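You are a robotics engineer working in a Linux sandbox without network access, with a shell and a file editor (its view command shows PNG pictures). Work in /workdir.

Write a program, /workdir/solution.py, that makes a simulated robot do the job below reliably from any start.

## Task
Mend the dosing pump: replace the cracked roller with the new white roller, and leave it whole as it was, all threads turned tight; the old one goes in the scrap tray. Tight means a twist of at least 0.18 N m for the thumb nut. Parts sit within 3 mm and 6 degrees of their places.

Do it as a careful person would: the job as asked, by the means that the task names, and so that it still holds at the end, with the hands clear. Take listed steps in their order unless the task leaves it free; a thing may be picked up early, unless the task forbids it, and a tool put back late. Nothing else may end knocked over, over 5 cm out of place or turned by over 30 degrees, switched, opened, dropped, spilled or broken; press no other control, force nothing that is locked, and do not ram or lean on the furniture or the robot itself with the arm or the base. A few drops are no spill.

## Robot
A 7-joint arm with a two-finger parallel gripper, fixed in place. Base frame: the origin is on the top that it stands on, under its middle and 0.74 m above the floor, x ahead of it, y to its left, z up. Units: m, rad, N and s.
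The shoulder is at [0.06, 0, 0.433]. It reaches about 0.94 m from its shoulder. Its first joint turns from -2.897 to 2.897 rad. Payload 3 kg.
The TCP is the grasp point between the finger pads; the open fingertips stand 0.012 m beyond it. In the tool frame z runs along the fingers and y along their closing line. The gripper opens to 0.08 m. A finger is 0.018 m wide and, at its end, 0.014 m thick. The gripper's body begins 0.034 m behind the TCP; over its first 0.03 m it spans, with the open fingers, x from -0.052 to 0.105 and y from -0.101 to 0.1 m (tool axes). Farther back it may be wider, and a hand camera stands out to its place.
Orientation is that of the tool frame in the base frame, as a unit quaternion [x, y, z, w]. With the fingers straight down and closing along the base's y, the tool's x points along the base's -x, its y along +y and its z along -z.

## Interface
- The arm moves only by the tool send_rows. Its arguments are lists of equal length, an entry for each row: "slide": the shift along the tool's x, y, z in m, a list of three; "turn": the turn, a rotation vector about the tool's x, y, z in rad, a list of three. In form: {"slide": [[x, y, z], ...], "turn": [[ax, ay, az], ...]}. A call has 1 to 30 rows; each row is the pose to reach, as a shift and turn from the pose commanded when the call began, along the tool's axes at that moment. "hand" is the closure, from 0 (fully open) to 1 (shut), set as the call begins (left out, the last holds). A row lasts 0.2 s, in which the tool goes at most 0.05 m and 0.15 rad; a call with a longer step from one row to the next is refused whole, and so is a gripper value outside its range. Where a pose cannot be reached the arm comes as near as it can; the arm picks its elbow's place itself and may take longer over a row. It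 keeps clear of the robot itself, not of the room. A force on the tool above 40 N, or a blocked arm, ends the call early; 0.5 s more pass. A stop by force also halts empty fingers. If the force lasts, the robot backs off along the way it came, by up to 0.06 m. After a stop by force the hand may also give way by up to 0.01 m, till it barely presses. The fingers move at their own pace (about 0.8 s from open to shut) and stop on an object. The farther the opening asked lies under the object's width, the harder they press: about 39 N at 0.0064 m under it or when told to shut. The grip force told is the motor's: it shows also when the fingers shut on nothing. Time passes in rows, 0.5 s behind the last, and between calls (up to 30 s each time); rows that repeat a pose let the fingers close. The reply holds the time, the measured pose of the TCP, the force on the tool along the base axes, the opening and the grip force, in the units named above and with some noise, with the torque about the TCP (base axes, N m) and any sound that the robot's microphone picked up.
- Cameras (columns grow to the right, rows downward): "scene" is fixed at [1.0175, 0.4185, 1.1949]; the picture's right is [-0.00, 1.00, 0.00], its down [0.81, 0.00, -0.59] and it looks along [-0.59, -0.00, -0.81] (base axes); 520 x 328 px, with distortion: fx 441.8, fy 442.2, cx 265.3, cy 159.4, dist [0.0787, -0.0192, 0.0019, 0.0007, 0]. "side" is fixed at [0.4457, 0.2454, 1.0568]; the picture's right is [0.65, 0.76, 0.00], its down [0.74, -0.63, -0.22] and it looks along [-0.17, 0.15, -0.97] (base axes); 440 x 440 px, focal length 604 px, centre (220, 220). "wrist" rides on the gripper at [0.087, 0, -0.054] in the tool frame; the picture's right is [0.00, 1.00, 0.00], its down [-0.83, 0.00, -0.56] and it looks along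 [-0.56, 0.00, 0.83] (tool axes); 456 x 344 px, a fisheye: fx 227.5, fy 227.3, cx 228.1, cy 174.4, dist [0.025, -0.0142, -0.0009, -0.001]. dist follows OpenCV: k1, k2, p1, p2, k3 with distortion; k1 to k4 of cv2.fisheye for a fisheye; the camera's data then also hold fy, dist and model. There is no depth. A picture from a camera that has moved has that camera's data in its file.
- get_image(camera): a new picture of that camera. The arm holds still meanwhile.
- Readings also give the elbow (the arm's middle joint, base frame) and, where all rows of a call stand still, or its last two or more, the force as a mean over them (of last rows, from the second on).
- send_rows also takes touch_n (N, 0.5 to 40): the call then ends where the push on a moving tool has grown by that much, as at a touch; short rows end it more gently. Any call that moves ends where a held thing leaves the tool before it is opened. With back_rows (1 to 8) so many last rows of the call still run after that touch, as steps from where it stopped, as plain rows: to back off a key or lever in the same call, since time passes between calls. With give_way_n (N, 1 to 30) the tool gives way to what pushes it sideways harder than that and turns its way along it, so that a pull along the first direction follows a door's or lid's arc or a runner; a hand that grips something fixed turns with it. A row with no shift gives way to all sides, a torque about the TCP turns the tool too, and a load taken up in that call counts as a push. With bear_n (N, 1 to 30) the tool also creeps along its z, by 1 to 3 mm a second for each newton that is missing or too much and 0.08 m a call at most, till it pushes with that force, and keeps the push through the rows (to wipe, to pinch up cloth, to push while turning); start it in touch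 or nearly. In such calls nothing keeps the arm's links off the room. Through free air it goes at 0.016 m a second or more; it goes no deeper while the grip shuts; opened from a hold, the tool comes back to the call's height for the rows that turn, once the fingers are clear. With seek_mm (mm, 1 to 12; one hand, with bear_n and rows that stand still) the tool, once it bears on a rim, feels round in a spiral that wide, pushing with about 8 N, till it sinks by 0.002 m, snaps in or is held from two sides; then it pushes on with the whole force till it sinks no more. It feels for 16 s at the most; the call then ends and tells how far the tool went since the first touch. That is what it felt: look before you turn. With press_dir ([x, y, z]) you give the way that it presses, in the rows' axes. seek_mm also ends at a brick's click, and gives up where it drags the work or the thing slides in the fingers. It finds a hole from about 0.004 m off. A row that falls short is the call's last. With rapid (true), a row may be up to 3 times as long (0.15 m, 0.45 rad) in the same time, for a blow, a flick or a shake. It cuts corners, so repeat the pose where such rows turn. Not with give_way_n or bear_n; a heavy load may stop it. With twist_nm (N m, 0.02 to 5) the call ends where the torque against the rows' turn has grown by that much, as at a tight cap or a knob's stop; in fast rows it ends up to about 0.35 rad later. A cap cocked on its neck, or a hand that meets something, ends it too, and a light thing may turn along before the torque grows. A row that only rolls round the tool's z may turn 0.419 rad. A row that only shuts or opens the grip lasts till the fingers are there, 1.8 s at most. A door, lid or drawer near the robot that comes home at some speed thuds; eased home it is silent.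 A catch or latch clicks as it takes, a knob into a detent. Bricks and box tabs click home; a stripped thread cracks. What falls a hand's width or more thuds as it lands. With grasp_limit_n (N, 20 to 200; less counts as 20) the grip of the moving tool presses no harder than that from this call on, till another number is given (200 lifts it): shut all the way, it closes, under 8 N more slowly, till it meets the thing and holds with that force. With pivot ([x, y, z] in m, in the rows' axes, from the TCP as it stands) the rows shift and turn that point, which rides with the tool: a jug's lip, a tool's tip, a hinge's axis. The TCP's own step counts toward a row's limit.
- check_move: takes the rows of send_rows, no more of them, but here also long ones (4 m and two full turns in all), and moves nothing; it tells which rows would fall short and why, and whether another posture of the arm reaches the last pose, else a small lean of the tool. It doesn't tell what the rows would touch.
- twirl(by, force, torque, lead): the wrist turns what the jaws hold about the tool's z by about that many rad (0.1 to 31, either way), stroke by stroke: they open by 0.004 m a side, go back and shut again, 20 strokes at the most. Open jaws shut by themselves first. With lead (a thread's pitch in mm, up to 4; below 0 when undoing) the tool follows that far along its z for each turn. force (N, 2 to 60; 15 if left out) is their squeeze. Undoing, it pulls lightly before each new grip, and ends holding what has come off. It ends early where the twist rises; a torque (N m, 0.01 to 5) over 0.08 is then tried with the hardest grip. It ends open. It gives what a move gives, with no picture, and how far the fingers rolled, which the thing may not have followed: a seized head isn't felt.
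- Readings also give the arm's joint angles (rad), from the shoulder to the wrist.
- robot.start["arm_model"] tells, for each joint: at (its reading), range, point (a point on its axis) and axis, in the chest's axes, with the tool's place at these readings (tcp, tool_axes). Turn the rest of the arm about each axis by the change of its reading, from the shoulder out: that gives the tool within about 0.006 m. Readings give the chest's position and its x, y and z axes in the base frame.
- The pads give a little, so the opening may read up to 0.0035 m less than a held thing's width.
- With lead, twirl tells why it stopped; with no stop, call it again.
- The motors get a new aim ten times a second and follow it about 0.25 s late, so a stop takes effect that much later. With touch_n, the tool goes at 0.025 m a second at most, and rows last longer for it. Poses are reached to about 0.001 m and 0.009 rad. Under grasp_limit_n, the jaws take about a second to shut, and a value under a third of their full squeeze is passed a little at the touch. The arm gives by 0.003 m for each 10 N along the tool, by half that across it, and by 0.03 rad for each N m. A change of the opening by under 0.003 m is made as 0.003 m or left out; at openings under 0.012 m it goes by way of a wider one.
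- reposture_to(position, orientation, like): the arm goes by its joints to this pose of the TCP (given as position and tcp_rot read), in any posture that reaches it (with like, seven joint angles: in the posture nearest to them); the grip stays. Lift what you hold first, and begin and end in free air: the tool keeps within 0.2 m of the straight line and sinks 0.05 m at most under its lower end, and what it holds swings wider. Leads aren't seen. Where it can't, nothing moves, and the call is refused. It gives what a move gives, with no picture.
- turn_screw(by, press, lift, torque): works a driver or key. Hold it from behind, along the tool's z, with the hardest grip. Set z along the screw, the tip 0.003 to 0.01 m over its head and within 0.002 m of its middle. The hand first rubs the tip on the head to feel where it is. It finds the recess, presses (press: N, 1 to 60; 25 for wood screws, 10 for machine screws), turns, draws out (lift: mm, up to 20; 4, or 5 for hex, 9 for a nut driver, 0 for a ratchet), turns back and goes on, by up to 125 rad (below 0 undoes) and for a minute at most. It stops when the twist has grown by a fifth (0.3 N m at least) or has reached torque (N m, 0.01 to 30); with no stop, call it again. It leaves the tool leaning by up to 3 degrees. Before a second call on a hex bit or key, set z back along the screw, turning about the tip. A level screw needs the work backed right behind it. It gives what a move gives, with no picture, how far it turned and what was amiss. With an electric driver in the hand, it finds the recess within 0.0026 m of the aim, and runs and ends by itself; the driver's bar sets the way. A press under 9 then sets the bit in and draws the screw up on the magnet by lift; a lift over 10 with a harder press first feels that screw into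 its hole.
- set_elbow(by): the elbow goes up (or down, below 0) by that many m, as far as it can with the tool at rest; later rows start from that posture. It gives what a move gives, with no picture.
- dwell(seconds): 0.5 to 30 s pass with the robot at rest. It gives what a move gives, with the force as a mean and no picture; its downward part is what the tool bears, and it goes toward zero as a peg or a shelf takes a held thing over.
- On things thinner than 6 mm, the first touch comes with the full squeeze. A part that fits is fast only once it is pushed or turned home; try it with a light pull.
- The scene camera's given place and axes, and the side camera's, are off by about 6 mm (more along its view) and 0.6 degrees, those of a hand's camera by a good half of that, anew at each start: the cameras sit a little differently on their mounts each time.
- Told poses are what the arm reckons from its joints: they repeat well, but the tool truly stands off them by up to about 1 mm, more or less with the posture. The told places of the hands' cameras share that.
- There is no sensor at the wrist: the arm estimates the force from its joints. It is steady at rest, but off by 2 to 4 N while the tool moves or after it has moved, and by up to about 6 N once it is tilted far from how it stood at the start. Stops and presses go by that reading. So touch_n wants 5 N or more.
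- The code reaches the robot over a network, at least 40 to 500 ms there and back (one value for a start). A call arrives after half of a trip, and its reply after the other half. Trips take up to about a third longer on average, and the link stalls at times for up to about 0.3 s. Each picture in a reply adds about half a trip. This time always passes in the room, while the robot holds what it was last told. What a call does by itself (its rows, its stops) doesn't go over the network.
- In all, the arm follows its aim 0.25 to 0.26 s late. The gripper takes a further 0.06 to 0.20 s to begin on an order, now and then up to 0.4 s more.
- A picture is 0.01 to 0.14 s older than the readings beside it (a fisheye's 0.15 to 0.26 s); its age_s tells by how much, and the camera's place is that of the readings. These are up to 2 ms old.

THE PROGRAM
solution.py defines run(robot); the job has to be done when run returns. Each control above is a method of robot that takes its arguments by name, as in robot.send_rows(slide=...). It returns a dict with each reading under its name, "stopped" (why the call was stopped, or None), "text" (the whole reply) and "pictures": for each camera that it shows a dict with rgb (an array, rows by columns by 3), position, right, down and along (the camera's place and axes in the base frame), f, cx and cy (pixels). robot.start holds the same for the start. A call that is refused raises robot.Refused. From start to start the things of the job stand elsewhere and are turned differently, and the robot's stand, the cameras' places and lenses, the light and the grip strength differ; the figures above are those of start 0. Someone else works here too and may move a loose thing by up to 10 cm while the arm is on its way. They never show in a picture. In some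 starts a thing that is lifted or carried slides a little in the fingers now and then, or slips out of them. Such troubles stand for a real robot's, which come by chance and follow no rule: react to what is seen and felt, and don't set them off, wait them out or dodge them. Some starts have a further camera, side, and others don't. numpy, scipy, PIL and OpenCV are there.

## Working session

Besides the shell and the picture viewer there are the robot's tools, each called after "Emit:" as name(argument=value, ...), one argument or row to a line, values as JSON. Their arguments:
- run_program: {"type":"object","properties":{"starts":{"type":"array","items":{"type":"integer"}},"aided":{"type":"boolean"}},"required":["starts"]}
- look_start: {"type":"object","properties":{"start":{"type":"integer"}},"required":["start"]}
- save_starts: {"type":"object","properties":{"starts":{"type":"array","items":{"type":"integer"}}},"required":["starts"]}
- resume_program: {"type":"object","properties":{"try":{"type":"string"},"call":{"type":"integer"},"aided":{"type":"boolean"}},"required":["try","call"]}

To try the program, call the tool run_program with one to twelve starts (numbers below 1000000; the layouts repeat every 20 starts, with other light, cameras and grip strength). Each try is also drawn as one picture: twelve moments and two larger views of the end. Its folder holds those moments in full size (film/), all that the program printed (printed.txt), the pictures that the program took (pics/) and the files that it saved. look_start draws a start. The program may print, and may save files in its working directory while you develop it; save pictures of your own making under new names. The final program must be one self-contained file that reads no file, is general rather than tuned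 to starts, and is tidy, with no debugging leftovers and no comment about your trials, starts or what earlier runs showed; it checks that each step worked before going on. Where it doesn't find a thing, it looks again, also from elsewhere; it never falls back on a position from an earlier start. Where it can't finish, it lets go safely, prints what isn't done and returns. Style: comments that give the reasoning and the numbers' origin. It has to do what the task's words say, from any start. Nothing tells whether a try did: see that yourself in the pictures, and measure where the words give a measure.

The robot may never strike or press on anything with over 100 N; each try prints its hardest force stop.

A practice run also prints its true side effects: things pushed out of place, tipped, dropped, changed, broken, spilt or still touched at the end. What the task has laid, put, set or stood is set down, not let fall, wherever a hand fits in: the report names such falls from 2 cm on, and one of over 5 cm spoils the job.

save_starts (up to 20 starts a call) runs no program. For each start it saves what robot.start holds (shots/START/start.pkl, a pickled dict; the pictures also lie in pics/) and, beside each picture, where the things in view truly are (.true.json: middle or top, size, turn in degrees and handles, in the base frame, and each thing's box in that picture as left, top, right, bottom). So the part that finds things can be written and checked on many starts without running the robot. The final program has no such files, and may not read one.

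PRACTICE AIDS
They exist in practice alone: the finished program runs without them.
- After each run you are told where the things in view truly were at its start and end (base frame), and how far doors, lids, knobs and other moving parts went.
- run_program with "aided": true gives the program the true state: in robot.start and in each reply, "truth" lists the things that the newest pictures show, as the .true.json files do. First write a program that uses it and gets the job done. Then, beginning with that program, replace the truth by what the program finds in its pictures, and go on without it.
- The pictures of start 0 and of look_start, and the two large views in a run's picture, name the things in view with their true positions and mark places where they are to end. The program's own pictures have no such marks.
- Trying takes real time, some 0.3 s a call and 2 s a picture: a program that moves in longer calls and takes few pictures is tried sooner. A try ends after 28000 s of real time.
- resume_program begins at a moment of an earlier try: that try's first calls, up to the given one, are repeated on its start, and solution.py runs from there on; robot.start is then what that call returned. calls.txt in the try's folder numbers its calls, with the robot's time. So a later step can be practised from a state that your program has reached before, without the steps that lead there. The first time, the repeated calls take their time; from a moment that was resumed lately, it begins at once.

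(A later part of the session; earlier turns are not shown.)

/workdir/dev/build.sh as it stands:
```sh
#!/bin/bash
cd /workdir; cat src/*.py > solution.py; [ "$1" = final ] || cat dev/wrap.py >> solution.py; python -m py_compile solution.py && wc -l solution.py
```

```bash
cd /workdir && cat src/30_vision.py
```

```text
# ------------------------------------------------------------------ seeing

def ramp(value, low, high):
    return np.clip((value - low) / (high - low), 0, 1)


class View:
    """One picture with its camera. known lists the bodies that may hide what is looked for."""

    def __init__(self, picture, mount=Pose(), known=()):
        self.rgb = np.asarray(picture["rgb"], np.float32)
        self.size = np.array(self.rgb.shape[1::-1])
        axes = np.array([picture["right"], picture["down"], picture["along"]]).T
        self.told = Pose(picture["position"], Rotation.from_matrix(axes).as_matrix())
        self.camera = self.told * mount
        self.focal = np.array([picture["f"], picture.get("fy", picture["f"])])
        self.centre = np.array([picture["cx"], picture["cy"]])
        self.dist = np.array(picture.get("dist", np.zeros(5)), float)
        self.fisheye = picture.get("model") == "fisheye"
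        self.known = list(known)

    def learn(self, body):
        self.known.append(body)
        vars(self).pop("unexplained", None)

    def project(self, points, camera=None):
        q, k = (camera or self.camera).local(points), self.dist
        off_axis = np.hypot(q[..., 0], q[..., 1]) + 1e-12
        angle = np.arctan2(off_axis, q[..., 2])
        if self.fisheye:
            radius = angle * np.polyval([*k[3::-1], 1], np.minimum(angle, 1.4) ** 2)
        else:  # the tangential terms stay under a pixel, and these cameras only give first guesses
            flat = np.tan(np.minimum(angle, 1.0))
            radius = flat * np.polyval([k[1], k[0], 1], flat ** 2)
        return q[..., :2] * (radius / off_axis)[..., None] * self.focal + self.centre

    def rays(self, pixels):
        flat = ((np.reshape(pixels, (-1, 1, 2)) - self.centre) / self.focal).astype(float)
        undistort = cv2.fisheye.undistortPoints if self.fisheye else cv2.undistortPoints
        flat = undistort(flat, np.eye(3), self.dist)[:, 0]
        return np.c_[flat, np.ones(len(flat))] @ self.camera.R.T

    def on_plane(self, pixels, height):
        rays = self.rays(pixels)
        return self.camera.p + rays * (height - self.camera.p[2]) / np.minimum(rays[:, 2:], -1e-3)

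    def shows(self, pixels, border=0):
        inside = ((pixels >= border) & (pixels <= self.size - 1 - border)).all(-1)
        # The fisheye's image circle ends a little beyond 1 rad off its axis.
        return inside & (np.linalg.norm((pixels - self.centre) / self.focal, axis=-1) < 1.0)

    def depth_of(self, bodies, rays, shrink):
        return np.min([np.full(len(rays), np.inf)]
                      + [cast(self.camera.p, rays, body, shrink)[0] for body in bodies], axis=0)

    @cached_property
    def tones(self):
        """How well each pixel fits each colour class, 0 to 1. Colours are taken as log ratios to
        the green table top, which cancels exposure, colour cast and most of a shadow."""
        smooth = np.log(cv2.GaussianBlur(self.rgb, (0, 0), 0.7) + 4)
        r, g, b = smooth.transpose(2, 0, 1)
        green = (g - (r + b) / 2 > 0.1) & (np.abs(b - r) < 0.45) & (g - b < 0.4) & (g > np.log(45))
        table = np.median(smooth[green], 0) if green.mean() > 0.03 else np.log([115, 135, 117])
        r, g, b = (smooth - table).transpose(2, 0, 1)
        brightest = np.maximum(np.maximum(r, g), b)
        lit = ramp(brightest, -1.9, -1.5)  # darker pixels have no hue to speak of
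        blue = ramp(b - r, 0.3, 0.55) * lit
        red = ramp(r + b - 2 * g, 0.45, 0.7) * ramp(r - g, 0.4, 0.55) * lit
        brown = ramp(g - b, 0.35, 0.6) * ramp(r - g, 0.25, 0.4) * (1 - red) * lit
        grey = (1 - blue) * (1 - red) * (1 - brown)
        black = ramp(2 * np.clip(r - g, -0.1, 0.1) - brightest, 0.5, 0.8) * grey
        sheen = 0  # gloss makes the table paler, but gradually, whereas a white thing has an edge
        for _ in range(4):
            bare = (np.abs(r - g - sheen) < 0.06).astype(float)
            sheen = cv2.blur(bare * (r - g), (41, 41)) / (cv2.blur(bare, (41, 41)) + 0.03)
        white = ramp(r - g - sheen, 0.05, 0.11) * ramp(brightest, -1.1, -0.7) * grey
        tones = dict(blue=blue, red=red, brown=brown, black=black, white=white)
        return dict(tones, table=np.maximum(1 - sum(tones.values()), 0))

    @cached_property
    def unexplained(self):
        """The pixels that show none of the known bodies, reckoned at half the resolution."""
        pixels = np.dstack(np.meshgrid(*[np.arange(0.5, n, 2) for n in self.size]))
        bare = np.isinf(self.depth_of(self.known, self.rays(pixels), -3 * MM)).reshape(pixels.shape[:2])
        return np.kron(bare & self.shows(pixels), np.ones((2, 2), bool))[:self.size[1], :self.size[0]]

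    def sample(self, image, pixels):
        at = np.clip(np.round(pixels), 0, self.size - 1).astype(int)
        return image[at[..., 1], at[..., 0]]

    def fill(self, kind, pose):
        """0 to 1: how well each round top face of a thing at that pose shows its colour, at the least."""
        points = [solid.frame((0.75 * RING + UP) * solid.half) for solid in kind.solids if solid.tone and solid.edges]
        return self.sample(self.tones[kind.tone], self.project(pose(points))).mean(1).min()


def share(views, tone, points):
    """For each row of points: how much of it the views show in that tone, 0.5 if they don't show it."""
    fitting, count = 0.05, 0.1
    for view in views:
        pixels = view.project(points)
        seen = view.shows(pixels) & view.sample(view.unexplained, pixels)
        fitting, count = fitting + (seen * view.sample(view.tones[tone], pixels)).sum(-1), count + seen.sum(-1)
    return fitting / count


class Patch:
    """The part of a picture round a thing's supposed place, to compare drawings of it with."""

    def __init__(self, view, kind, pose):
        self.view, self.kind = view, kind
        extent = view.project(pose(corners([solid for solid in kind.solids if solid.tone])))
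        low, high = extent.min(0), extent.max(0)
        margin = 0.2 * (high - low).max() + 3
        step = max(1, round(np.sqrt(np.prod(high - low + 2 * margin) / 3000)))
        grid = np.dstack(np.meshgrid(*[np.arange(int(a - margin), b + margin, step) for a, b in zip(low, high)]))
        self.shape, pixels = grid.shape[:2], grid.reshape(-1, 2)
        self.rays = view.rays(pixels)
        self.screen = np.where(view.shows(pixels), view.depth_of(view.known, self.rays, -1.5 * MM), 0)
        self.tones = {solid.tone: view.sample(view.tones[solid.tone], pixels) for solid in kind.solids if solid.tone}

    def likeness(self, pose):
        """0 to 1: the thing's colours are where they should be, and end where it does."""
        depth, which = cast(self.view.camera.p, self.rays, Body(self.kind.solids, pose))
        seen, drawn = depth <= self.screen, which >= 0
        drawn_tone = np.array([solid.tone or "" for solid in self.kind.solids] + [""])[which]
        shares = [(values[seen & (drawn_tone == tone)].sum() + 0.1) / ((seen & (drawn_tone == tone)).sum() + 1)
                  for tone, values in self.tones.items()]
        toned = drawn_tone != ""
        away = cv2.distanceTransform((~toned).reshape(self.shape).astype(np.uint8), cv2.DIST_L2, 3).ravel()
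        rim = ramp(away, 0.8, 2.5) * (away < 4) * (seen & ~drawn)  # the nearest pixels are blurred
        spill = (self.tones[self.kind.tone] @ rim + 0.5) / (rim.sum() + 1)
        in_sight = min(1, (seen & toned).sum() / (0.6 * toned.sum() + 1))
        return np.prod(shares) ** (1 / len(shares)) * (1 - spill) * in_sight

    def climb(self, pose):
        """Slides and turns the drawing on the table till it matches best."""
        reach = radius_of(self.kind)
        best = self.likeness(pose)
        for step in reach / np.array([5, 10, 20, 40]):
            moves = [Pose(sign * step * axis) for axis in np.eye(3)[:2] for sign in (-1, 1)]
            moves += [turned("z", sign * step / reach) for sign in (-1, 1) if self.kind.period]
            for _ in range(5):
                tries = [Pose(pose.p + move.p, move.R @ pose.R) for move in moves]
                scores = [self.likeness(other) for other in tries]
                if max(scores) <= best:
                    break
                best, pose = max(scores), tries[int(np.argmax(scores))]
        return best, pose


def blob_guesses(view, kind):
    """For each blob of the kind's colour and of a likely size, the poses that it might stand for."""
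    mask = (view.tones[kind.tone] > 0.5) & view.unexplained
    mask = cv2.morphologyEx(mask.astype(np.uint8), cv2.MORPH_OPEN, np.ones((3, 3)))
    _, _, stats, middles = cv2.connectedComponentsWithStats(mask, connectivity=4)
    for area, middle in zip(stats[1:, cv2.CC_STAT_AREA], middles[1:]):
        place = Pose(view.on_plane(middle, kind.mark)[0]).at_height(0)
        frame = np.ptp(view.project(place(corners(kind.solids))), axis=0).prod()
        if 0.006 * frame < area < 2 * frame:
            yield [place * turned("z", yaw) for yaw in np.arange(0, kind.period or 0.1, np.radians(15))]


def matches(view, kind):
    """Where on the table a thing of this kind may stand: (likeness, pose), the best first."""
    found = []
    for guesses in blob_guesses(view, kind):
        if np.linalg.norm(guesses[0].p) < 1.2:  # beyond that it is nothing the arm could meet
            patch = Patch(view, kind, guesses[0])
            score, pose = max(((patch.likeness(guess), guess) for guess in guesses), key=lambda pair: pair[0])
            found.append((score, pose))
    found.sort(key=lambda pair: -pair[0])
    found = [Patch(view, kind, pose).climb(pose) for score, pose in found[:4] if score > 0.1]
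    return sorted(found, key=lambda pair: -pair[0])


def find_leaflet(views, near):
    """Tries all places round a point for white paper with bare table before it and on both sides."""
    t = np.linspace(0, 1, 8)[:, None]
    foot = np.array([-0.19, 0, 0]) + t * [0.38, 0, 0]
    marks = [("white", LEANING(foot + [0, 0.01, 0])), ("table", foot - [0, 0.012, 0])]
    marks += [(tone, LEANING([side * x, 0.01, 0] + t * [0, 0.08, 0]))
              for tone, x in (("table", 0.225), ("white", 0.2)) for side in (-1, 1)]
    best, pose = 0.2, None
    for yaw in np.radians(np.arange(0, 360, 3)):
        places = table_grid(near, 0.45, 0.01)
        scores = np.ones(len(places))
        for tone, points in marks:
            scores = scores * share(views, tone, places[:, None] + turned("z", yaw)(points))
            places, scores = places[scores > best], scores[scores > best]
        if len(places):
            best, pose = scores.max(), Pose(places[scores.argmax()]) * turned("z", yaw)
    return pose and fit_pose(views, Body(LEAFLET, pose), ON_TABLE, (8, 6, 4, 3))[0]


Edges = namedtuple("Edges", "points pixels normals weights")


def find_edges(view, body, reach):
    """Looks across each visible edge of the body, reach pixels each way, for the step in colour."""
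    points, tangents = outline(body, view.camera.p)
    pixels = view.project(body.pose(points))
    rays = body.pose(points) - view.camera.p
    seen = (view.shows(pixels, 6) & (view.depth_of([body], rays, 0.2 * MM) > 1)
            & (view.depth_of(view.known, rays, -1 * MM) > 1))
    along = view.project(body.pose(points + 1e-4 * tangents)) - pixels
    along /= np.linalg.norm(along, axis=1, keepdims=True) + 1e-12
    normals = along[:, ::-1] * (1, -1)
    steps = np.arange(-reach - 1, reach + 1.01, 0.25)
    lines = pixels[:, None] + steps[:, None] * normals[:, None]
    colours = np.mean([cv2.remap(view.rgb, (lines + k * along[:, None]).astype(np.float32), None, cv2.INTER_CUBIC)
                       for k in (-1, 0, 1)], axis=0)
    slope = np.linalg.norm(colours[:, 6:] - colours[:, :-6], axis=2)
    left, mid, right, steps = slope[:, :-2], slope[:, 1:-1], slope[:, 2:], steps[4:-4]
    peaks = mid * (mid >= left) * (mid > right) * np.exp(-0.5 * (steps / reach) ** 2)
    at = np.arange(len(points)), peaks.argmax(1)
    bend = np.minimum(left[at] - 2 * mid[at] + right[at], -1e-6)
    offsets = steps[at[1]] + 0.125 * (left[at] - right[at]) / bend  # the peak of a parabola
    seen &= peaks[at] > 8  # the grain makes smaller steps
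    return Edges(points[seen], (pixels + offsets[:, None] * normals)[seen], normals[seen],
                 np.minimum(mid[at] / 40, 1)[seen])


def fit(views, solids, unpack, spread, reaches):
    """Finds the numbers x, each expected within its spread of 0, that lay the solids' edges on those
    in the pictures. unpack(x) gives the body's pose and the cameras'. Also returns the share of
    edges that then agree in the worst picture."""
    def misses(x):
        pose, cameras = unpack(x)
        return [((view.project(pose(e.points), camera) - e.pixels) * e.normals).sum(1)
                for view, camera, e in zip(views, cameras, edges)]

    spread = np.asarray(spread) + 1e-9
    x = np.zeros(len(spread))
    for reach in reaches:
        pose, cameras = unpack(x)
        for view, camera in zip(views, cameras):
            view.camera = camera
        edges = [find_edges(view, Body(solids, pose), reach) for view in views]
        miss = np.hstack(misses(x))
        slopes = np.array([np.hstack(misses(x + step)) - miss for step in 1e-5 * np.eye(len(x))]).T / 1e-5
        change = np.zeros(len(x))
        for _ in range(4):  # reweighted least squares: edges of other things count for little
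            weights = np.concatenate([e.weights for e in edges]) / (1 + (4 * (miss + slopes @ change) / reach) ** 2)
            change = -np.linalg.solve(slopes.T * weights @ slopes + np.diag(spread ** -2),
                                      slopes.T @ (weights * miss) + x / spread ** 2)
        x = x + change
    return x, min((np.abs(miss) < 0.8).sum() / (len(miss) + 10) for miss in misses(x))


ON_TABLE = [0.005, 0.005, 0, 0, 0, 0.1]  # the spread for a thing that may only slide and turn


def fit_pose(views, body, spread, reaches=(4, 3, 2, 2, 1.5)):
    cameras = [view.camera for view in views]
    x, agreement = fit(views, body.solids, lambda x: (body.pose.nudged(x), cameras), spread, reaches)
    return body.pose.nudged(x), agreement


def find_held(view, kind, pose):
    """The pose of a thing in the fingers. The pads keep it upright and in their middle, which leaves
    a twist and a sinking; these are tried in steps of 2 mm or less, by edges and colours together."""
    twists = np.arange(-0.5, 0.5, 2 * MM / radius_of(kind)) if kind.period else [0]
    guesses = [pose * turned("z", twist) * Pose(-sunk * MM * UP) for twist in twists for sunk in (0, 1.5, 3, 4.5, 6)]
    patch = Patch(view, kind, pose)
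    best = max(guesses, key=lambda at: find_edges(view, Body(kind.solids, at), 1).weights.sum() * patch.likeness(at))
    spread = [0.3 * MM, 0.3 * MM, 2 * MM, 0, 0, 0.05 if kind.period else 0]
    return fit_pose([view], Body(kind.solids, best), spread, (3, 2, 1.5, 1.5))[0]
```

```bash
cd /workdir && cat src/40_arm.py
```

```text
# ------------------------------------------------------------------ moving

class Trouble(Exception):
    """The job can't go on."""


class Setback(Trouble):
    """Something went wrong that a new look and another try may mend."""


def downward(point, heading, lean=0.0):
    """The tool pointing down; its camera trails the heading, and a lean above 0 raises the camera."""
    return Pose(point) * turned("z", heading) * turned("y", np.pi + lean)


class Arm:
    """Moves by poses in the base frame. Rows count from the pose last commanded: aim tracks that."""
    WIDEST = 0.08

    def __init__(self, robot):
        self.robot = robot
        self.read(robot.start)
        self.aim, self.shut = self.tool, False
        model = robot.start["arm_model"]
        shoulder, elbow, wrist = np.array(model["point"])[1::2]
        self.shoulder = robot.start["chest position"] + shoulder
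        self.length = np.linalg.norm(elbow - shoulder) + np.linalg.norm(wrist - elbow)
        self.wrist = model["tool_axes"] @ (wrist - model["tcp"])  # in the tool frame
        self.roll_range = np.array(model["range"][-1])

    def read(self, reply):
        self.tool = Pose(reply["position"], Rotation.from_quat(reply["tcp_rot"]).as_matrix())
        self.twist, self.opening, self.roll = reply["torque"][2], reply["grip_width"], reply["joint angles"][-1]

    # ---- reach

    def polar(self, point):
        """The point seen from above as a complex number, with the shoulder at 0."""
        return complex(*(point - self.shoulder)[:2])

    def point(self, polar, z):
        return np.array([self.shoulder[0] + polar.real, self.shoulder[1] + polar.imag, z])

    def headings(self, point):
        """The range of headings that the wrist allows there: its roll is bearing less heading."""
        return np.angle(self.polar(point)) - self.roll_range[::-1] + [0.25, -0.25]

    def heading(self, pose):
        middle = self.headings(pose.p).mean()
        return middle + wrapped(pose.yaw - middle)

    def eased(self, tool):
        """The nearest downward pose in which the arm is neither cramped nor stretched out."""
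        out = self.polar(tool.p)
        point = self.point(out / abs(out) * np.clip(abs(out), 0.33, self.length + 0.04), tool.p[2])
        return downward(point, np.clip(self.heading(tool), *self.headings(point)))

    def may_reach(self, tool):
        """A quick sieve, by the wrist's roll and the arm's length, ahead of asking the robot."""
        x, y, z = tool.local(self.shoulder)
        span = np.hypot(np.hypot(x, y) - np.hypot(*self.wrist[:2]), z - self.wrist[2])
        low, high = self.headings(tool.p)
        return low < self.heading(tool) < high and span < self.length - 8 * MM

    def forearm(self, tool):
        """The forearm's end, in the tool frame: a drum across the arm that stands out to its left."""
        x, y, _ = tool.local(self.shoulder)
        joint = turned("z", np.arctan2(y, x)) * Pose([np.hypot(*self.wrist[:2]), 0, self.wrist[2]])
        return placed([cylinder(65, -60, 140)], joint * turned("x", -np.pi / 2))

    def reaches(self, *goals):
        return not self.robot.check_move(**self.rows(self.way(self.aim, goals, 0.3, 1.0))).get("would fall short")

    # ---- moves

    def way(self, start, goals, step=0.04, roll=0.1):
        """Rows through the goals. They go round the shoulder, and turn the way that the wrist can."""
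        rows = []
        for goal in goals:
            a, b = self.polar(start.p), self.polar(goal.p)
            rise, swing = goal.p[2] - start.p[2], self.heading(goal) - self.heading(start)
            tilt = Rotation.from_matrix((turned("z", swing).R @ start.R).T @ goal.R).as_rotvec()
            length = np.hypot(abs(np.log(b / a)) * max(abs(a), abs(b)), rise)
            count = int(max(length / step, (abs(swing) + np.linalg.norm(tilt)) / roll)) + 1
            rows += [Pose(self.point(a * (b / a) ** k, start.p[2] + k * rise),
                          turned("z", k * swing).R @ start.R @ Rotation.from_rotvec(k * tilt).as_matrix())
                     for k in np.arange(1, count + 1) / count]
            start = goal
        return rows

    def rows(self, poses):
        steps = np.array([self.aim.step_to(pose) for pose in poses])
        return dict(slide=steps[:, :3].tolist(), turn=steps[:, 3:].tolist())

    def send(self, poses, **options):
        """Runs the rows; tells whether they all ran."""
        for first in range(0, len(poses), 30):  # at 0.1 rad a row, a call's turn stays under half a circle
            batch = poses[first:first + 30]
            reply = self.robot.send_rows(**self.rows(batch), **options)
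            self.read(reply)
            if "row's line" in reply["text"]:  # after a touch the command lies there, as far as the tool got
                self.aim = min(self.way(self.aim, [self.aim, *batch], 0.2 * MM),
                               key=lambda pose: np.linalg.norm(pose.p - self.tool.p))
                return False
            if reply["stopped"] or "out of reach" in reply["text"] or "bear_n" in options:
                self.aim = self.tool
                return False
            self.aim = batch[-1]
        return True

    @property
    def empty(self):
        return self.opening < 0.012  # the thinnest part is 20 mm across

    def carry(self, poses, **options):
        done = self.send(poses, **options)
        if self.shut and self.empty:
            raise Setback("it slipped out of the fingers")
        return done

    def move(self, *goals, step=0.04):
        """Through free air."""
        if not self.carry(self.way(self.aim, goals, step)):
            raise Setback("the arm was stopped on its way")
        # Nothing pushes on the tool, so it stands at the command: this wears off errors in tracking it.
        self.aim = self.aim.nudged(0.25 * self.aim.step_to(self.tool))

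    def feel(self, height, step=1.5 * MM, force=6):
        """Straight up or down to that height, ending at a touch; tells whether it went all the way."""
        return self.carry(self.way(self.aim, [self.aim.shifted((height - self.tool.p[2]) * UP)], step), touch_n=force)

    def home_in(self, goal):
        """The joints stick by about half a millimetre, but alike on each way down from above."""
        for _ in range(3):
            miss = goal.p - self.tool.p
            if np.hypot(*miss[:2]) < 0.3 * MM and np.linalg.norm(self.tool.step_to(goal)[3:]) < 0.008:
                break
            aim = Pose(self.aim.p + miss, goal.R)
            self.carry(self.way(self.aim, [aim.shifted(6 * MM * UP)] * 2 + [aim], 4 * MM))

    def unwind(self):
        """Rolls the wrist well off its stops, near which a pose doesn't tell which way it is wound."""
        back = np.clip(self.roll, *(self.roll_range + [1.5, -1.5])) - self.roll
        self.send([self.aim * turned("z", back * k / 12) for k in range(1, 13)])

    def open(self, width):
        self.shut = False
        self.send([self.aim], hand=max(1 - width / self.WIDEST, 0))

    def grip(self, force=200):
        self.shut = True
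        self.send([self.aim], hand=1.0, grasp_limit_n=force)

    def rest(self, seconds=0.6):
        self.read(self.robot.dwell(seconds=seconds))
```

```bash
cd /workdir && sed -n 1,330p src/50_job.py
```

```text
# ------------------------------------------------------------------ the job

HIGH = 0.32  # with the tool this high, the hand clears the leaflet, the tallest thing on the table
CLOSE = 0.16  # from this height, just above the pump, a pixel is about a millimetre on the table
SLACK = 0.011  # the fingers open this much wider than what they take
PITCH = 1 * MM / (2 * np.pi)  # of the M6 studs, per radian
THREAD = 6 * MM  # a nut's way from the thread's start to its seat
TIGHT = 0.18  # N m, from the task
IN_PUMP, ON_TOP, IN_TRAY = "in the pump", "on the table", "in the tray"


class Part:
    """A loose thing. seat is its place in the pump, clear how far above that it leaves its pins."""

    def __init__(self, name, kind, seat=None, clear=0.0):
        self.name, self.kind, self.seat, self.clear = name, kind, seat, clear
        self.pose = None  # where it was last; None while it is held
        self.doubted = None  # where a close look has missed it
        self.rise = 0.0  # how far a nut has been turned up from its seat

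    @property
    def on_table(self):
        return self.pose is not None and self.pose.p[2] < 3 * MM


class Job:
    def __init__(self, robot):
        self.robot, self.arm = robot, Arm(robot)
        self.mount = Pose()  # how the wrist camera sits off its told place
        self.pump = self.leaflet = None
        self.overview = []  # views that show where the table is bare
        self.nuts = [Part(f"{side} thumb nut", NUT, seat, 0.014) for side, seat in zip(("left", "right"), NUT_SEATS)]
        self.cover = Part("cover", COVER, COVER_SEAT, 0.018)
        self.spider = Part("spider", SPIDER, SPIDER_SEAT, 0.014)
        self.rollers = [Part("roller", NEW_ROLLER, seat) for seat in ROLLER_SEATS]
        self.old, self.new = Part("cracked roller", OLD_ROLLER), Part("new roller", NEW_ROLLER, clear=0.034)
        self.tray = Part("scrap tray", TRAY)
        self.parts = [*self.nuts, self.cover, self.spider, *self.rollers, self.old, self.new, self.tray]
        self.held = self.hold = None  # the part in the fingers, and its pose in the tool frame

    # ---- looking

    def bodies(self, but=None):
        things = [(HOUSING, self.pump), (LEAFLET, self.leaflet)]
        things += [(part.kind.solids, part.pose) for part in self.parts if part is not but]
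        return [STAND] + [Body(solids, pose) for solids, pose in things if pose]

    @property
    def load(self):
        """The held part's solids in the tool frame."""
        return placed(self.held.kind.solids, self.hold) if self.held else []

    @property
    def home(self):
        """The heading with the hand along the leaflet and the camera in front of the pump."""
        return self.pump.yaw + np.pi / 2

    def seat(self, part):
        return (self.pump * part.seat).shifted(part.rise * UP)

    def look(self, at=None):
        """A wrist picture in which all but the part looked at is known."""
        self.arm.rest()  # the arm creeps for a moment after a move, and the picture is a little old
        picture = self.robot.get_image(camera="wrist")["pictures"]["wrist"]
        hand = hand_solids(self.arm.opening) + ([] if at is self.held else self.load)
        return View(picture, self.mount, [Body(hand, self.arm.tool), *self.bodies(at)])

    def look_down_on(self, point, height, at=None, heading=None):
        """With the point between the fingers and the camera. Where reach is short, the hand turns."""
        heading = self.home if heading is None else heading
        tools = [(downward(point, heading + turn) * Pose([-0.05, 0, 0])).at_height(height)
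                 for turn in (0, 1, -1, 2, -2, 3)]
        tool = self.arm.eased(min(tools, key=lambda t: max(np.linalg.norm(t.step_to(self.arm.eased(t))), 0.03)))
        while tool.p[2] < HIGH and self.room(tool, self.arm.opening, load=self.load) < 0.015:
            tool = tool.shifted(0.02 * UP)
        self.travel(tool)
        return self.look(at)

    def find_pump(self):
        """Takes guesses from all cameras and checks them from above; failing that, sweeps the table."""
        def guesses(views):
            found = sorted((match for view in views for match in matches(view, SHUT_PUMP)), key=lambda m: -m[0])
            return [pose for score, pose in found if score > 0.45][:3]

        def all_guesses():
            yield from guesses(View(picture) for picture in self.robot.start["pictures"].values())
            for bearing in (1.4, 0.7, 0, -0.7, -1.4):
                self.travel(downward(self.arm.point(0.5 * np.exp(1j * bearing), HIGH + 0.08), bearing))
                yield from guesses([self.look(), View(self.robot.get_image(camera="scene")["pictures"]["scene"])])

        for guess in all_guesses():
            middle = self.arm.headings(guess.p).mean()
            view = self.look_down_on(guess.p, HIGH, heading=middle + wrapped(guess.yaw + np.pi / 2 - middle, np.pi))
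            for score, pose in matches(view, SHUT_PUMP):
                if score > 0.6 and np.linalg.norm(pose.p - guess.p) < 0.06:
                    # Only the blue tube clamps tell its front from its back.
                    clamps = MM * np.array([(x, -56, 68) for x in (-19, -16, -13, 13, 16, 19)])
                    either = [fit_pose([view], Body(SHUT_PUMP.solids, pose * turned("z", yaw)), ON_TABLE)[0]
                              for yaw in (0, np.pi)]
                    return max(either, key=lambda pump: share([view], "blue", pump(clamps))), view
        raise Trouble("no pump was found")

    def survey(self):
        """Measures the pump and the leaflet. Views of the pump with the wrist turned both ways tell
        the pump's true place from the camera's misplacement, which turns with the wrist."""
        self.arm.unwind()
        pump, view = self.find_pump()
        views, home = [view], self.arm.heading(downward(pump.p, pump.yaw + np.pi / 2))
        # The swings grow step by step, so that each view is foreseen to within a few pixels.
        for y, z, swing in ((0.13, HIGH, 0), (-0.16, HIGH, 0), (0, 0.28, -0.3), (0, 0.21, 0.5),
                            (0, CLOSE, 1.4), (0, CLOSE, 0), (0, CLOSE, -1.4)):
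            self.arm.move(self.arm.eased(downward(pump([0, y, z]), np.clip(home + swing, *self.arm.headings(pump.p)))))
            views.append(self.look())
            x, agreement = fit(views, SHUT_PUMP.solids,
                               lambda x: (pump.nudged(x[:6]), [(v.told * self.mount).nudged(x[6:]) for v in views]),
                               ON_TABLE + [0.003] * 3 + [0.006] * 3, (8, 6, 4, 3, 2, 2, 1.5))
            pump, self.mount = pump.nudged(x[:6]), self.mount.nudged(x[6:])
        if agreement < 0.5:
            raise Setback("the views of the pump don't agree")
        self.pump, self.overview = pump, views[:3]
        for part in self.parts:
            part.pose = part.seat and self.seat(part)
        for view in self.overview:
            view.learn(Body(SHUT_PUMP.solids, pump))
        self.leaflet = find_leaflet(self.overview[:2], pump.p)
        for view in self.overview if self.leaflet else []:
            view.learn(Body(LEAFLET, self.leaflet))
        return True

    def sighting(self, view, kind, near):
        """Where the view shows such a thing on the table, if it does; turned as nearly as may be
        like the old pose, since each part is to go back the way round it was."""
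        found = [(score - np.linalg.norm(pose.p - near.p), pose) for score, pose in matches(view, kind) if score > 0.62]
        if not found:
            return None
        pose = max(found, key=lambda match: match[0])[1]
        pose = fit_pose([view], Body(kind.solids, pose), ON_TABLE, (3, 2, 1.5, 1.5))[0]
        turn = wrapped(pose.yaw - near.yaw, kind.period) if kind.period else 0
        return Pose(pose.p) * turned("z", near.yaw + turn)

    def locate(self, part):
        """Finds a part on the table, first where it was last, and measures it from straight above.
        Returns the view that shows it."""
        if not part.pose:
            found = [match for view in self.overview for match in matches(view, part.kind)]
            part.pose = max(found, key=lambda match: match[0])[1] if found else self.pump
        last = part.pose.at_height(0)
        places = [last.p + self.pump.R @ (x, y, 0) for x, y in ((0, 0), (0, -0.12), (0.12, 0), (-0.12, 0))]
        places += [self.pump([x, y, 0]) for x, y in ((-0.12, 0.05), (0, 0.08), (0.2, 0.05), (0.2, -0.15), (-0.1, -0.15))]
        for place, height in [(last.p, CLOSE)] + [(place, HIGH) for place in places]:
            near = last
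            for _ in range(3):
                view = self.look_down_on(place, height, part)
                near = self.sighting(view, part.kind, near)
                if not near:
                    break
                if height == CLOSE and np.linalg.norm(near.p - place) < 0.015:
                    part.pose = near
                    return view
                place, height = near.p, CLOSE
        raise Trouble(f"the {part.name} was not found")

    def notice_moves(self, view):
        """A loose thing that shows where the table should be bare has been moved: finds it anew."""
        for part in self.parts:
            if part.on_table and self.sighting(view, part.kind, part.pose):
                self.locate(part)

    def in_seat(self, part):
        """Glare may bleach a glossy face, so it is looked at from another side before it counts as gone."""
        seat = self.seat(part)
        return any(self.look_down_on(seat.p, CLOSE, part, self.home + turn).fill(part.kind, seat) > 0.3
                   for turn in (0, 1))

    def in_tray(self, part):
        """A roller covers at least 4 % of the tray's floor, however it lies."""
        view = self.locate(self.tray)
        floor = self.tray.pose(table_grid((0, 0), 1, 0.04) * [0.049, 0.039, 0] + 0.02 * UP)
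        return view.sample(view.tones[part.kind.tone], view.project(floor)).mean() > 0.02

    def find(self, part):
        """Looks for the part and tells what sort of place it is in."""
        if np.linalg.norm((part.pose.p - self.seat(part).p)[:2]) < 0.03 and self.in_seat(part):
            part.pose = self.seat(part)
            return IN_PUMP
        if part is self.old and self.in_tray(part):
            part.pose = part.pose.at_height(4 * MM)
            return IN_TRAY
        self.locate(part)
        return ON_TOP

    def find_cracked(self):
        """The cracked roller has turned brown; the sound ones are white."""
        for turn in (0, 1, -1):
            view = self.look_down_on(self.pump.p, CLOSE, heading=self.home + turn)
            brown = [roller for roller in self.rollers if view.fill(OLD_ROLLER, roller.pose) > 0.5]
            if len(brown) == 1:
                self.parts.remove(brown[0])
                self.old.pose, self.old.seat, self.new.seat = brown[0].pose, brown[0].seat, brown[0].seat
                return True
        raise Trouble("the cracked roller can't be told from the others")

    # ---- keeping clear

    def room(self, tool, opening, but=None, load=()):
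        """The least distance of the forearm, the hand and what it carries from everything else."""
        fine, coarse = hand_solids(opening) + list(load), CAMERA_AND_WRIST + self.arm.forearm(tool)
        return clearance(tool(np.vstack([skin(fine), skin(coarse, 0.014)])), self.bodies(but)).min()

    def choose(self, tools, part):
        """Of these tool poses at the part, one in reach with room for the open hand: the most room, up
        to 15 mm, at a price of 1 mm for each radian off the home heading and 12 mm for each of lean."""
        rated = []
        for tool in filter(self.arm.may_reach, tools):
            room = self.room(tool, part.kind.width + SLACK, part)
            price = abs(wrapped(tool.yaw - self.home)) + 12 * np.hypot(*tool.R[:2, 2])
            if room > 0:
                rated.append((min(room, 0.015) - MM * price, tool))
        for _, tool in sorted(rated, key=lambda entry: -entry[0])[:24]:
            if self.arm.reaches(tool.at_height(0.18), tool.shifted(-6 * MM * UP)):
                return tool
        return None

    def travel(self, goal):
        """Up, across and down, no higher than the things in between call for."""
        arm = self.arm
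        height = max(arm.aim.p[2], goal.p[2])
        while height < HIGH and any(self.room(tool, arm.opening, load=self.load) < 0.01 for tool in arm.way(
                arm.aim.at_height(height), [arm.aim.at_height(height), goal.at_height(height)], 0.015, 0.15)):
            height += 0.012
        # The arm cuts corners, so the rows pause at each.
        arm.move(*[arm.aim.at_height(height)] * 2, *[goal.at_height(height)] * 3, goal)

    # ---- taking

    def grips(self, part):
        """The tool poses that take the part by its top, which is round on all of them."""
        point = part.pose(part.kind.top * UP)
        if part.kind is NUT and point[2] > 0.1:
            return [downward(point, self.stroke_ends(part).mean())]
        # A round part can be set down and taken anew, so a leaning hand will do where room is short.
        tools = [downward(point, part.pose.yaw + np.pi / 2 + turn, lean) for turn in TURNS
                 for lean in ((0, 0.25, 0.45) if point[2] < 0.05 and not part.kind.period else (0,))]
        if part.kind.period:  # the grip has to suit its seat too
            at_seat = self.seat(part) * part.pose.inv()
            tools = [tool for tool in tools if abs(wrapped((at_seat * tool).yaw - self.home)) < 1.5
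                     and self.arm.may_reach(at_seat * tool)]
        return tools

    def still_there(self, part):
        """A last look from close by, as someone may have moved it. The hand's shadow can fool this look,
        so it is not believed twice about a place where the part was seen from above in between."""
        view, doubted = self.look(part), part.doubted
        seen, _ = fit_pose([view], Body(part.kind.solids, part.pose), ON_TABLE, (6, 4, 3, 2, 1.5))
        if view.fill(part.kind, seen) > 0.3 and np.linalg.norm(seen.p - part.pose.p) < 3 * MM:
            return True
        part.doubted = part.pose
        return doubted and np.linalg.norm(doubted.p - part.pose.p) < 3 * MM

    def take(self, part):
        arm = self.arm
        tool = self.choose(self.grips(part), part)
        if not tool:
            raise Trouble(f"there is no room to take the {part.name}")
        over = tool.shifted(0.022 * UP)  # the fingertips are then 10 mm above it
        arm.open(part.kind.width + SLACK)
        self.travel(over)
        if part.on_table and not self.still_there(part):
            raise Setback("it isn't where it was")
        arm.home_in(over)
        perch = 0.0
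        if not arm.feel(tool.p[2], 2 * MM, 8):  # it may lie higher than it should, on something
            arm.move(arm.aim.shifted(3 * MM * UP))
            perch = arm.tool.p[2] - tool.p[2]
        arm.grip()
        if abs(arm.opening + MM - part.kind.width) > 2.5 * MM:  # the pads give by a millimetre
            raise Setback("the fingers didn't close on it")
        hold = arm.tool.inv() * part.pose.shifted(perch * UP)
        self.held, self.hold, part.pose = part, Pose(hold.p * [1, 0, 1], hold.R), None  # the jaws centre it

    def lift(self):
        """Draws the held part straight up, a little farther than the longest pins reach."""
        height = self.arm.tool.p[2]
        if not self.arm.feel(height + 0.036, 5 * MM, 28):
            self.arm.feel(height, force=28)
            self.let_go()
            raise Setback("it doesn't come free")

    def has_slid(self):
        """Looks at the part in the fingers, where it may have sunk or twisted, and corrects the hold."""
        view, kind = self.look(self.held), self.held.kind
        supposed = self.arm.tool * self.hold
        seen = find_held(view, kind, supposed)
        *_, sunk, _, _, twisted = np.abs(supposed.step_to(seen))
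        if sunk < 2 * MM and twisted * radius_of(kind) < MM:  # the measurement is no better than that
            return False
        self.hold = self.arm.tool.inv() * seen
        return True

    # ---- putting

    def tools_for(self, place):
        """The tool poses that put the held part there, a round one turned any way."""
        return [place * turned("z", turn) * self.hold.inv() for turn in ([0] if self.held.kind.period else TURNS)]

    def let_go(self):
        part, self.held = self.held, None
        part.pose = self.arm.tool * self.hold
        self.arm.open(part.kind.width + SLACK)
        self.arm.move(self.arm.aim.shifted(0.022 * UP), step=0.01)

    def set_down(self, tool):
        """Lowers the held part till it is felt to stand, which it should with the tool at that pose."""
        arm = self.arm
        self.travel(tool.shifted(0.018 * UP))
        if arm.feel(tool.p[2] - 0.01, MM):
            raise Setback("nothing bears it")
        if arm.tool.p[2] > tool.p[2] + 0.012:
            raise Setback("something is in its way")
        self.let_go()

    def spots(self, part):
        """Places of bare table with room for the part and the hand, the handiest first."""
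        radius = radius_of(part.kind)
        places = self.pump(table_grid((0, 0), 0.32, 0.02))
        places = places[clearance(places + 0.01 * UP, self.bodies()) > radius + 0.05]
        disc = table_grid((0, 0), radius + 0.04, 0.01)
        disc = disc[np.linalg.norm(disc, axis=1) < radius + 0.04]
```

```bash
cd /workdir && sed -n 331,800p src/50_job.py; cat dev/wrap.py
```

```text
        places = places[share(self.overview, "table", places[:, None] + disc) > 0.96]
        # Within 0.47 m of the shoulder the arm has to twist round its stand to get down to the table.
        return sorted(places, key=lambda place: np.linalg.norm(place - self.pump([0, -0.08, 0]))
                      + 3 * max(0.47 - abs(self.arm.polar(place)), 0))

    def park(self):
        def roomy():
            return tool and self.room(tool, part.kind.width + SLACK, load=self.load) > 0.015

        part = self.held
        for place in self.spots(part)[:60]:
            tool = self.choose(self.tools_for(Pose(place, self.pump.R)), part)
            if roomy():
                self.notice_moves(self.look_down_on(place, CLOSE))
                if roomy():
                    return self.set_down(tool)
        raise Trouble(f"there is no room to put the {part.name} down")

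    def scrap(self):
        """Into the tray's middle. Into a far tray only a hand that leans outward reaches; the roller
        then stands on its rim, and rights itself when let go."""
        self.locate(self.tray)
        floor = self.tray.pose.shifted(4 * MM * UP)
        tool = self.choose(self.tools_for(floor), self.held)
        if tool:
            return self.set_down(tool)
        inward, points = np.angle(-self.arm.polar(floor.p)), skin(self.load)
        places = floor(table_grid((0, 0), 1, 0.5) * [0.032, 0.022, 0])  # 7 mm off the walls at least
        for lean in np.arange(0, 0.7, 0.1):  # the more lean, the lower the forearm
            hands = [downward((0, 0, 0), inward + turn, lean) for turn in (0, -0.5, 0.5)]
            tools = [hand.shifted(place - [*hand(points).mean(0)[:2], hand(points)[:, 2].min()])
                     for hand in hands for place in places]
            # If the fingertips come down on a wall in the last 5 mm, that does no harm.
            tool = self.choose([tool.shifted(5 * MM * UP) for tool in tools], self.held)
            if tool:
                return self.set_down(tool.shifted(-5 * MM * UP))
        raise Trouble("the tray is out of reach")

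    def slip_on(self):
        """Lowers the held part over its pins; tells whether it was felt to reach its seat."""
        arm, part = self.arm, self.held
        for _ in range(3):
            tool = self.choose(self.tools_for(self.seat(part)), part)
            if not tool or tool.R[2, 2] > -0.98:  # a hand that leans is too far off for a play of 1 mm
                return False
            over = tool.shifted((part.clear - part.rise + 5 * MM) * UP)
            self.travel(over)
            if not self.has_slid():
                break
        arm.home_in(over)
        arm.feel(tool.p[2] - 3 * MM)
        if arm.tool.p[2] > tool.p[2] + 4 * MM:  # the pins' tips are 8 mm up or more
            arm.carry([arm.aim] * 10, bear_n=8, seek_mm=4)
        if arm.tool.p[2] > tool.p[2] + 4 * MM:
            arm.feel(over.p[2], 4 * MM, 28)
            return False
        return True

    def install(self):
        if self.slip_on():
            self.let_go()
        else:  # on the table it stands straight again, and can be measured and taken anew
            self.park()

    def bring(self, part, place):
        """One try at getting the part to that sort of place; tells whether it is seen there already."""
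        if not self.held:
            where = self.find(part)
            if where == place:
                return True
            self.take(part)
            if part.kind is NUT and where == IN_PUMP:
                self.unscrew(part)
            self.lift()
        {ON_TOP: self.park, IN_TRAY: self.scrap, IN_PUMP: self.install}[place]()
        return False

    # ---- the thumb nuts

    def stroke_ends(self, nut):
        """The headings between which the wrist swings: the camera stays on the pump's open side."""
        axis = self.seat(nut).p
        return np.clip(self.arm.heading(downward(axis, self.home)) + np.array([-1.45, 1.45]), *self.arm.headings(axis))

    def screw(self, nut, angle):
        """Turns the held nut, anticlockwise above 0, rising or sinking with its thread."""
        arm, before = self.arm, nut.rise
        nut.rise = np.clip(before + PITCH * angle, 0, THREAD)
        goal = Pose(arm.aim.p + (nut.rise - before) * UP, turned("z", angle).R @ arm.aim.R)
        if not arm.carry(arm.way(arm.aim, [goal], roll=0.3)):
            self.let_go()
            raise Setback("the hand was stopped in its turn")

    def regrip(self, heading, force=200):
        arm = self.arm
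        arm.open(NUT.width + SLACK)
        arm.send(arm.way(arm.aim, [downward(arm.aim.p, heading)], roll=0.4))
        arm.grip(force)

    def comes_off(self):
        """A pull of 4 mm, about 10 N: a nut on its thread holds the hand back, a free one follows."""
        arm = self.arm
        arm.grip()
        before, aim = arm.tool.p[2], arm.aim
        arm.send(arm.way(aim, [aim.shifted(4 * MM * UP)] * 2, MM))
        risen = arm.tool.p[2] - before
        arm.send([aim])
        return risen > 2 * MM

    def unscrew(self, nut):
        low, high = self.stroke_ends(nut)
        for _ in range(int(1.5 * THREAD / PITCH / (high - low))):
            self.screw(nut, high - self.arm.heading(self.arm.aim))
            if nut.rise == THREAD and self.comes_off():
                return
            self.regrip(low)
        self.let_go()
        raise Setback("it is still on its thread")

    def run_down(self, nut, angle):
        """Turns the nut on with the lightest grip, which slips before it could harm the thread."""
        low, high = self.stroke_ends(nut)
        while angle > 0:
            self.regrip(high, 20)
            self.screw(nut, -min(high - low, angle))
            angle -= high - low

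    def twist(self, nut):
        """Turns the nut on a little and measures the twist that this takes, against the reading with
        the fingers open, which holds the joints' friction."""
        self.arm.grip()
        self.screw(nut, -0.11)
        loaded = self.arm.twist
        self.arm.open(NUT.width + SLACK)
        return loaded - self.arm.twist

    def tighten(self, nut):
        """Starts the thread, runs the nut down and pulls it up. Tells whether it was felt to be tight."""
        self.take(nut)
        if nut.rise == THREAD:
            self.arm.feel(self.arm.tool.p[2] - 3 * MM)
            self.screw(nut, self.stroke_ends(nut)[0] - self.arm.heading(self.arm.aim))
            self.run_down(nut, 2.8)
            if self.comes_off():
                nut.rise = THREAD
                self.let_go()
                raise Setback("its thread didn't take")
        self.run_down(nut, nut.rise / PITCH + 0.5)
        self.regrip(self.stroke_ends(nut)[1])
        firm = 0
        for _ in range(12):
            firm += self.twist(nut) > TIGHT + 0.06  # the reading is good to about that, so two are asked for
            if firm == 2:
                break
        self.let_go()
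        return firm == 2

    # ---- the whole

    def steps(self):
        """The leaflet's steps, each with an action that tells when it is done."""
        def step(words, action, part, *more):
            return words.format(part.name), partial(action, part, *more)

        steps = [("find the pump", self.survey)]
        steps += [step("find the {}", self.locate, part) for part in (self.tray, self.new)]
        steps += [step("take the {} off", self.bring, part, ON_TOP) for part in (*self.nuts, self.cover, self.spider)]
        steps += [("find the cracked roller", self.find_cracked),
                  step("put the {} in the tray", self.bring, self.old, IN_TRAY)]
        steps += [step("put the {} on", self.bring, part, IN_PUMP) for part in (self.new, self.spider, self.cover)]
        for nut in self.nuts[::-1]:
            steps += [step("put the {} on", self.bring, nut, IN_PUMP), step("tighten the {}", self.tighten, nut)]
        return steps + [step("see that the {} is still in the tray", self.bring, self.old, IN_TRAY)]

    def back_off(self):
        """Takes note of a lost part, lets go of a bad grip and rises clear."""
        arm = self.arm
        if self.held and arm.empty:
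            self.held.pose, self.held = arm.tool * self.hold, None
        if arm.shut and not self.held:
            arm.open(arm.opening + SLACK)
        arm.send(arm.way(arm.aim, [arm.aim.shifted(0.03 * UP)], 5 * MM), touch_n=20)

    def persist(self, words, action):
        for _ in range(8):
            try:
                if action():
                    return
            except Setback as setback:
                print(f"While trying to {words}: {setback}.")
                self.back_off()
        raise Trouble("eight tries were in vain")

    def withdraw(self):
        """Leaves nothing in the fingers, and the hand clear of everything."""
        with suppress(Trouble, self.robot.Refused):
            if self.held:
                self.park()
        with suppress(Trouble, self.robot.Refused):
            if self.held:  # then on whatever is below
                self.arm.feel(0.0, 4 * MM)
                self.let_go()
            self.arm.move(self.arm.aim.at_height(max(self.arm.aim.p[2], HIGH)))


def run(robot):
    job = Job(robot)
    steps = job.steps()
    try:
        while steps:
            job.persist(*steps[0])
            del steps[0]
        print("The pump is mended, both nuts are tight and the cracked roller is in the tray.")
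    except (Trouble, robot.Refused) as trouble:
        print(f"Stopped: {trouble}. Not done: {'; '.join(words for words, _ in steps)}.")
    job.withdraw()


# ---- development wrapper (not part of the final program)
import pickle, traceback, sys, time
np.set_printoptions(precision=2, suppress=True, linewidth=200)
_run = run
class _Spy:
    def __init__(s, robot):
        s._r, s.start, s.Refused, s.n, s.log = robot, robot.start, robot.Refused, 0, open('log.txt', 'w')
    def __getattr__(s, name):
        def call(**kw):
            rep = getattr(s._r, name)(**kw); s.n += 1; s.last = rep
            st = '>'.join(f.name for f in traceback.extract_stack()[:-1] if f.name not in ('<module>', 'run', 'persist', 'bring', 'carry', 'inner', '<genexpr>', 'main', 'send', '_look', '_run_module_as_main', '_run_code', 'rest', 'exec_module', '_call_with_frames_removed'))
            skip = ('chest', 'elbow', 'joint', 't:', 'position', 'tcp_rot', 'ft_force', 'torque:', 'grip_width', 'grasp_force', 'mean')
            txt = ' | '.join(l for l in rep['text'].split('\n') if not l.startswith(skip))
            o = {k: (round(v, 3) if isinstance(v, float) else v) for k, v in kw.items() if k not in ('slide', 'turn')}
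            rd = f"t={rep['t']} p={rep['position']} j7={rep['joint angles'][6]} F={rep['ft_force']} T={rep['torque']} w={rep['grip_width']} g={rep['grasp_force']}" if 'position' in rep else ''
            s.log.write(f"{s.n} {st} {name} n={len(kw.get('slide', []))} {o} {rd} {txt[:300]}\n"); s.log.flush()
            if name == 'get_image': s.pic = rep; s.st = st
            return rep
        return call
_look0 = Job.look
def _look(self, at=None):
    v = _look0(self, at); r = self.robot
    pk = lambda q: q and (q.p, q.R)
    pickle.dump(dict(r.pic['pictures']['wrist'], tcp=self.arm.tool.p, R=self.arm.tool.R, w=self.arm.opening, truth=r.pic.get('truth'), mount=pk(self.mount), pump=pk(self.pump), leaflet=pk(self.leaflet),
                     parts=[(p.name, pk(p.pose)) for p in self.parts], at=at and self.parts.index(at), held=self.held and self.parts.index(self.held), hold=pk(self.hold), st=r.st), open(f'v{r.n:04d}.pkl', 'wb'))
    return v
Job.look = _look
def _trace(owner, name, fmt):
    f = owner[name] if isinstance(owner, dict) else getattr(owner, name)
    def inner(*a, **k):
        r = f(*a, **k); s = fmt(sys._getframe(1).f_code.co_name, a, r)
        if s: print('  ', s)
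        return r
    owner.__setitem__(name, inner) if isinstance(owner, dict) else setattr(owner, name, inner)
_trace(globals(), 'fit_pose', lambda c, a, r: c == 'still_there' and f"take {np.round(a[1].pose.step_to(r[0]) * 1000, 1)[:2].tolist()}")
_trace(globals(), 'find_held', lambda c, a, r: f"held {np.round(a[2].step_to(r) * [1e3, 1e3, 1e3, 1, 1, 57.3], 1)[[0, 1, 2, 5]].tolist()}")
_trace(globals(), 'fit', lambda c, a, r: c == 'survey' and f"agree {r[1]:.2f}")
_trace(View, 'fill', lambda c, a, r: f"fill {r:.2f}")
_trace(Job, 'twist', lambda c, a, r: f"twist {r:.2f}")
_trace(Job, 'comes_off', lambda c, a, r: f"off {r}")
_trace(Job, 'slip_on', lambda c, a, r: f"slip_on {r}")
_trace(Job, 'find', lambda c, a, r: f"FOUND {a[1].name} {r}")
_trace(View, 'sample', lambda c, a, r: c == 'in_tray' and f"intray {r.mean():.3f}")
def run(robot):
    spy = _Spy(robot); t0 = time.process_time()
    out = sys.stdout
    class Tee:
        def write(s, x): spy.log.write(x)
        def flush(s): pass
    sys.stdout = Tee(); end = 'returned'
    try: _run(spy)
    except Exception as e: traceback.print_exc(file=sys.stdout); end = repr(e); robot.dwell(seconds=2); robot.get_image(camera='wrist'); robot.get_image(camera='scene')
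    finally: sys.stdout = out; spy.log.close()
    print(end, spy.n, 'calls, cpu', round(time.process_time() - t0), '|', ' '.join(l.strip()[:110] for l in open('log.txt') if l.startswith(('While', 'Stopped', 'The pump'))).replace('While trying to ', '').replace(', both nuts are tight and the cracked roller is in the tray', '')[:600])
```

```bash
cd /workdir && dev/build.sh && cat dev/log.sh dev/calls.sh && ls runs | tail -20
```

```text
1289 solution.py
#!/bin/bash
# usage: log.sh rundir...   prints the program's own lines compactly
for d in "$@"; do echo "== $d"; grep -vE "^[0-9]+ |^  File|^     *[~^a-z]|^Traceback" $d/log.txt | sed -E 's/ +/ /g; s/thumb //g' | tr '\n' ';'; echo; done
#!/bin/bash
# usage: calls.sh run from to
awk -v a=$2 -v b=$3 '/^[0-9]+ /{n=$1} n>=a&&n<=b' /workdir/runs/*$1/log.txt | grep -vE " dwell | get_image |check_move" | sed -E "s/ send_rows//; s/ \{\}//; s/; the commanded pose.*//; s/the force on the tool changed by as much as was asked/touch/; s/stops so far[^|]*\|?//; s/'//g; s/, /,/g; s/grasp_limit_n/lim/; s/ t=[0-9.]+//" | cut -c1-${4:-230}
013_start28
013_start29
013_start30
013_start31
013_start32
015_start25
015_start28
015_start31
016_start27
016_start31
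016_start33
016_start34
016_start35
016_start36
016_start37
016_start38
016_start39
016_start40
016_start42
016_start44
```

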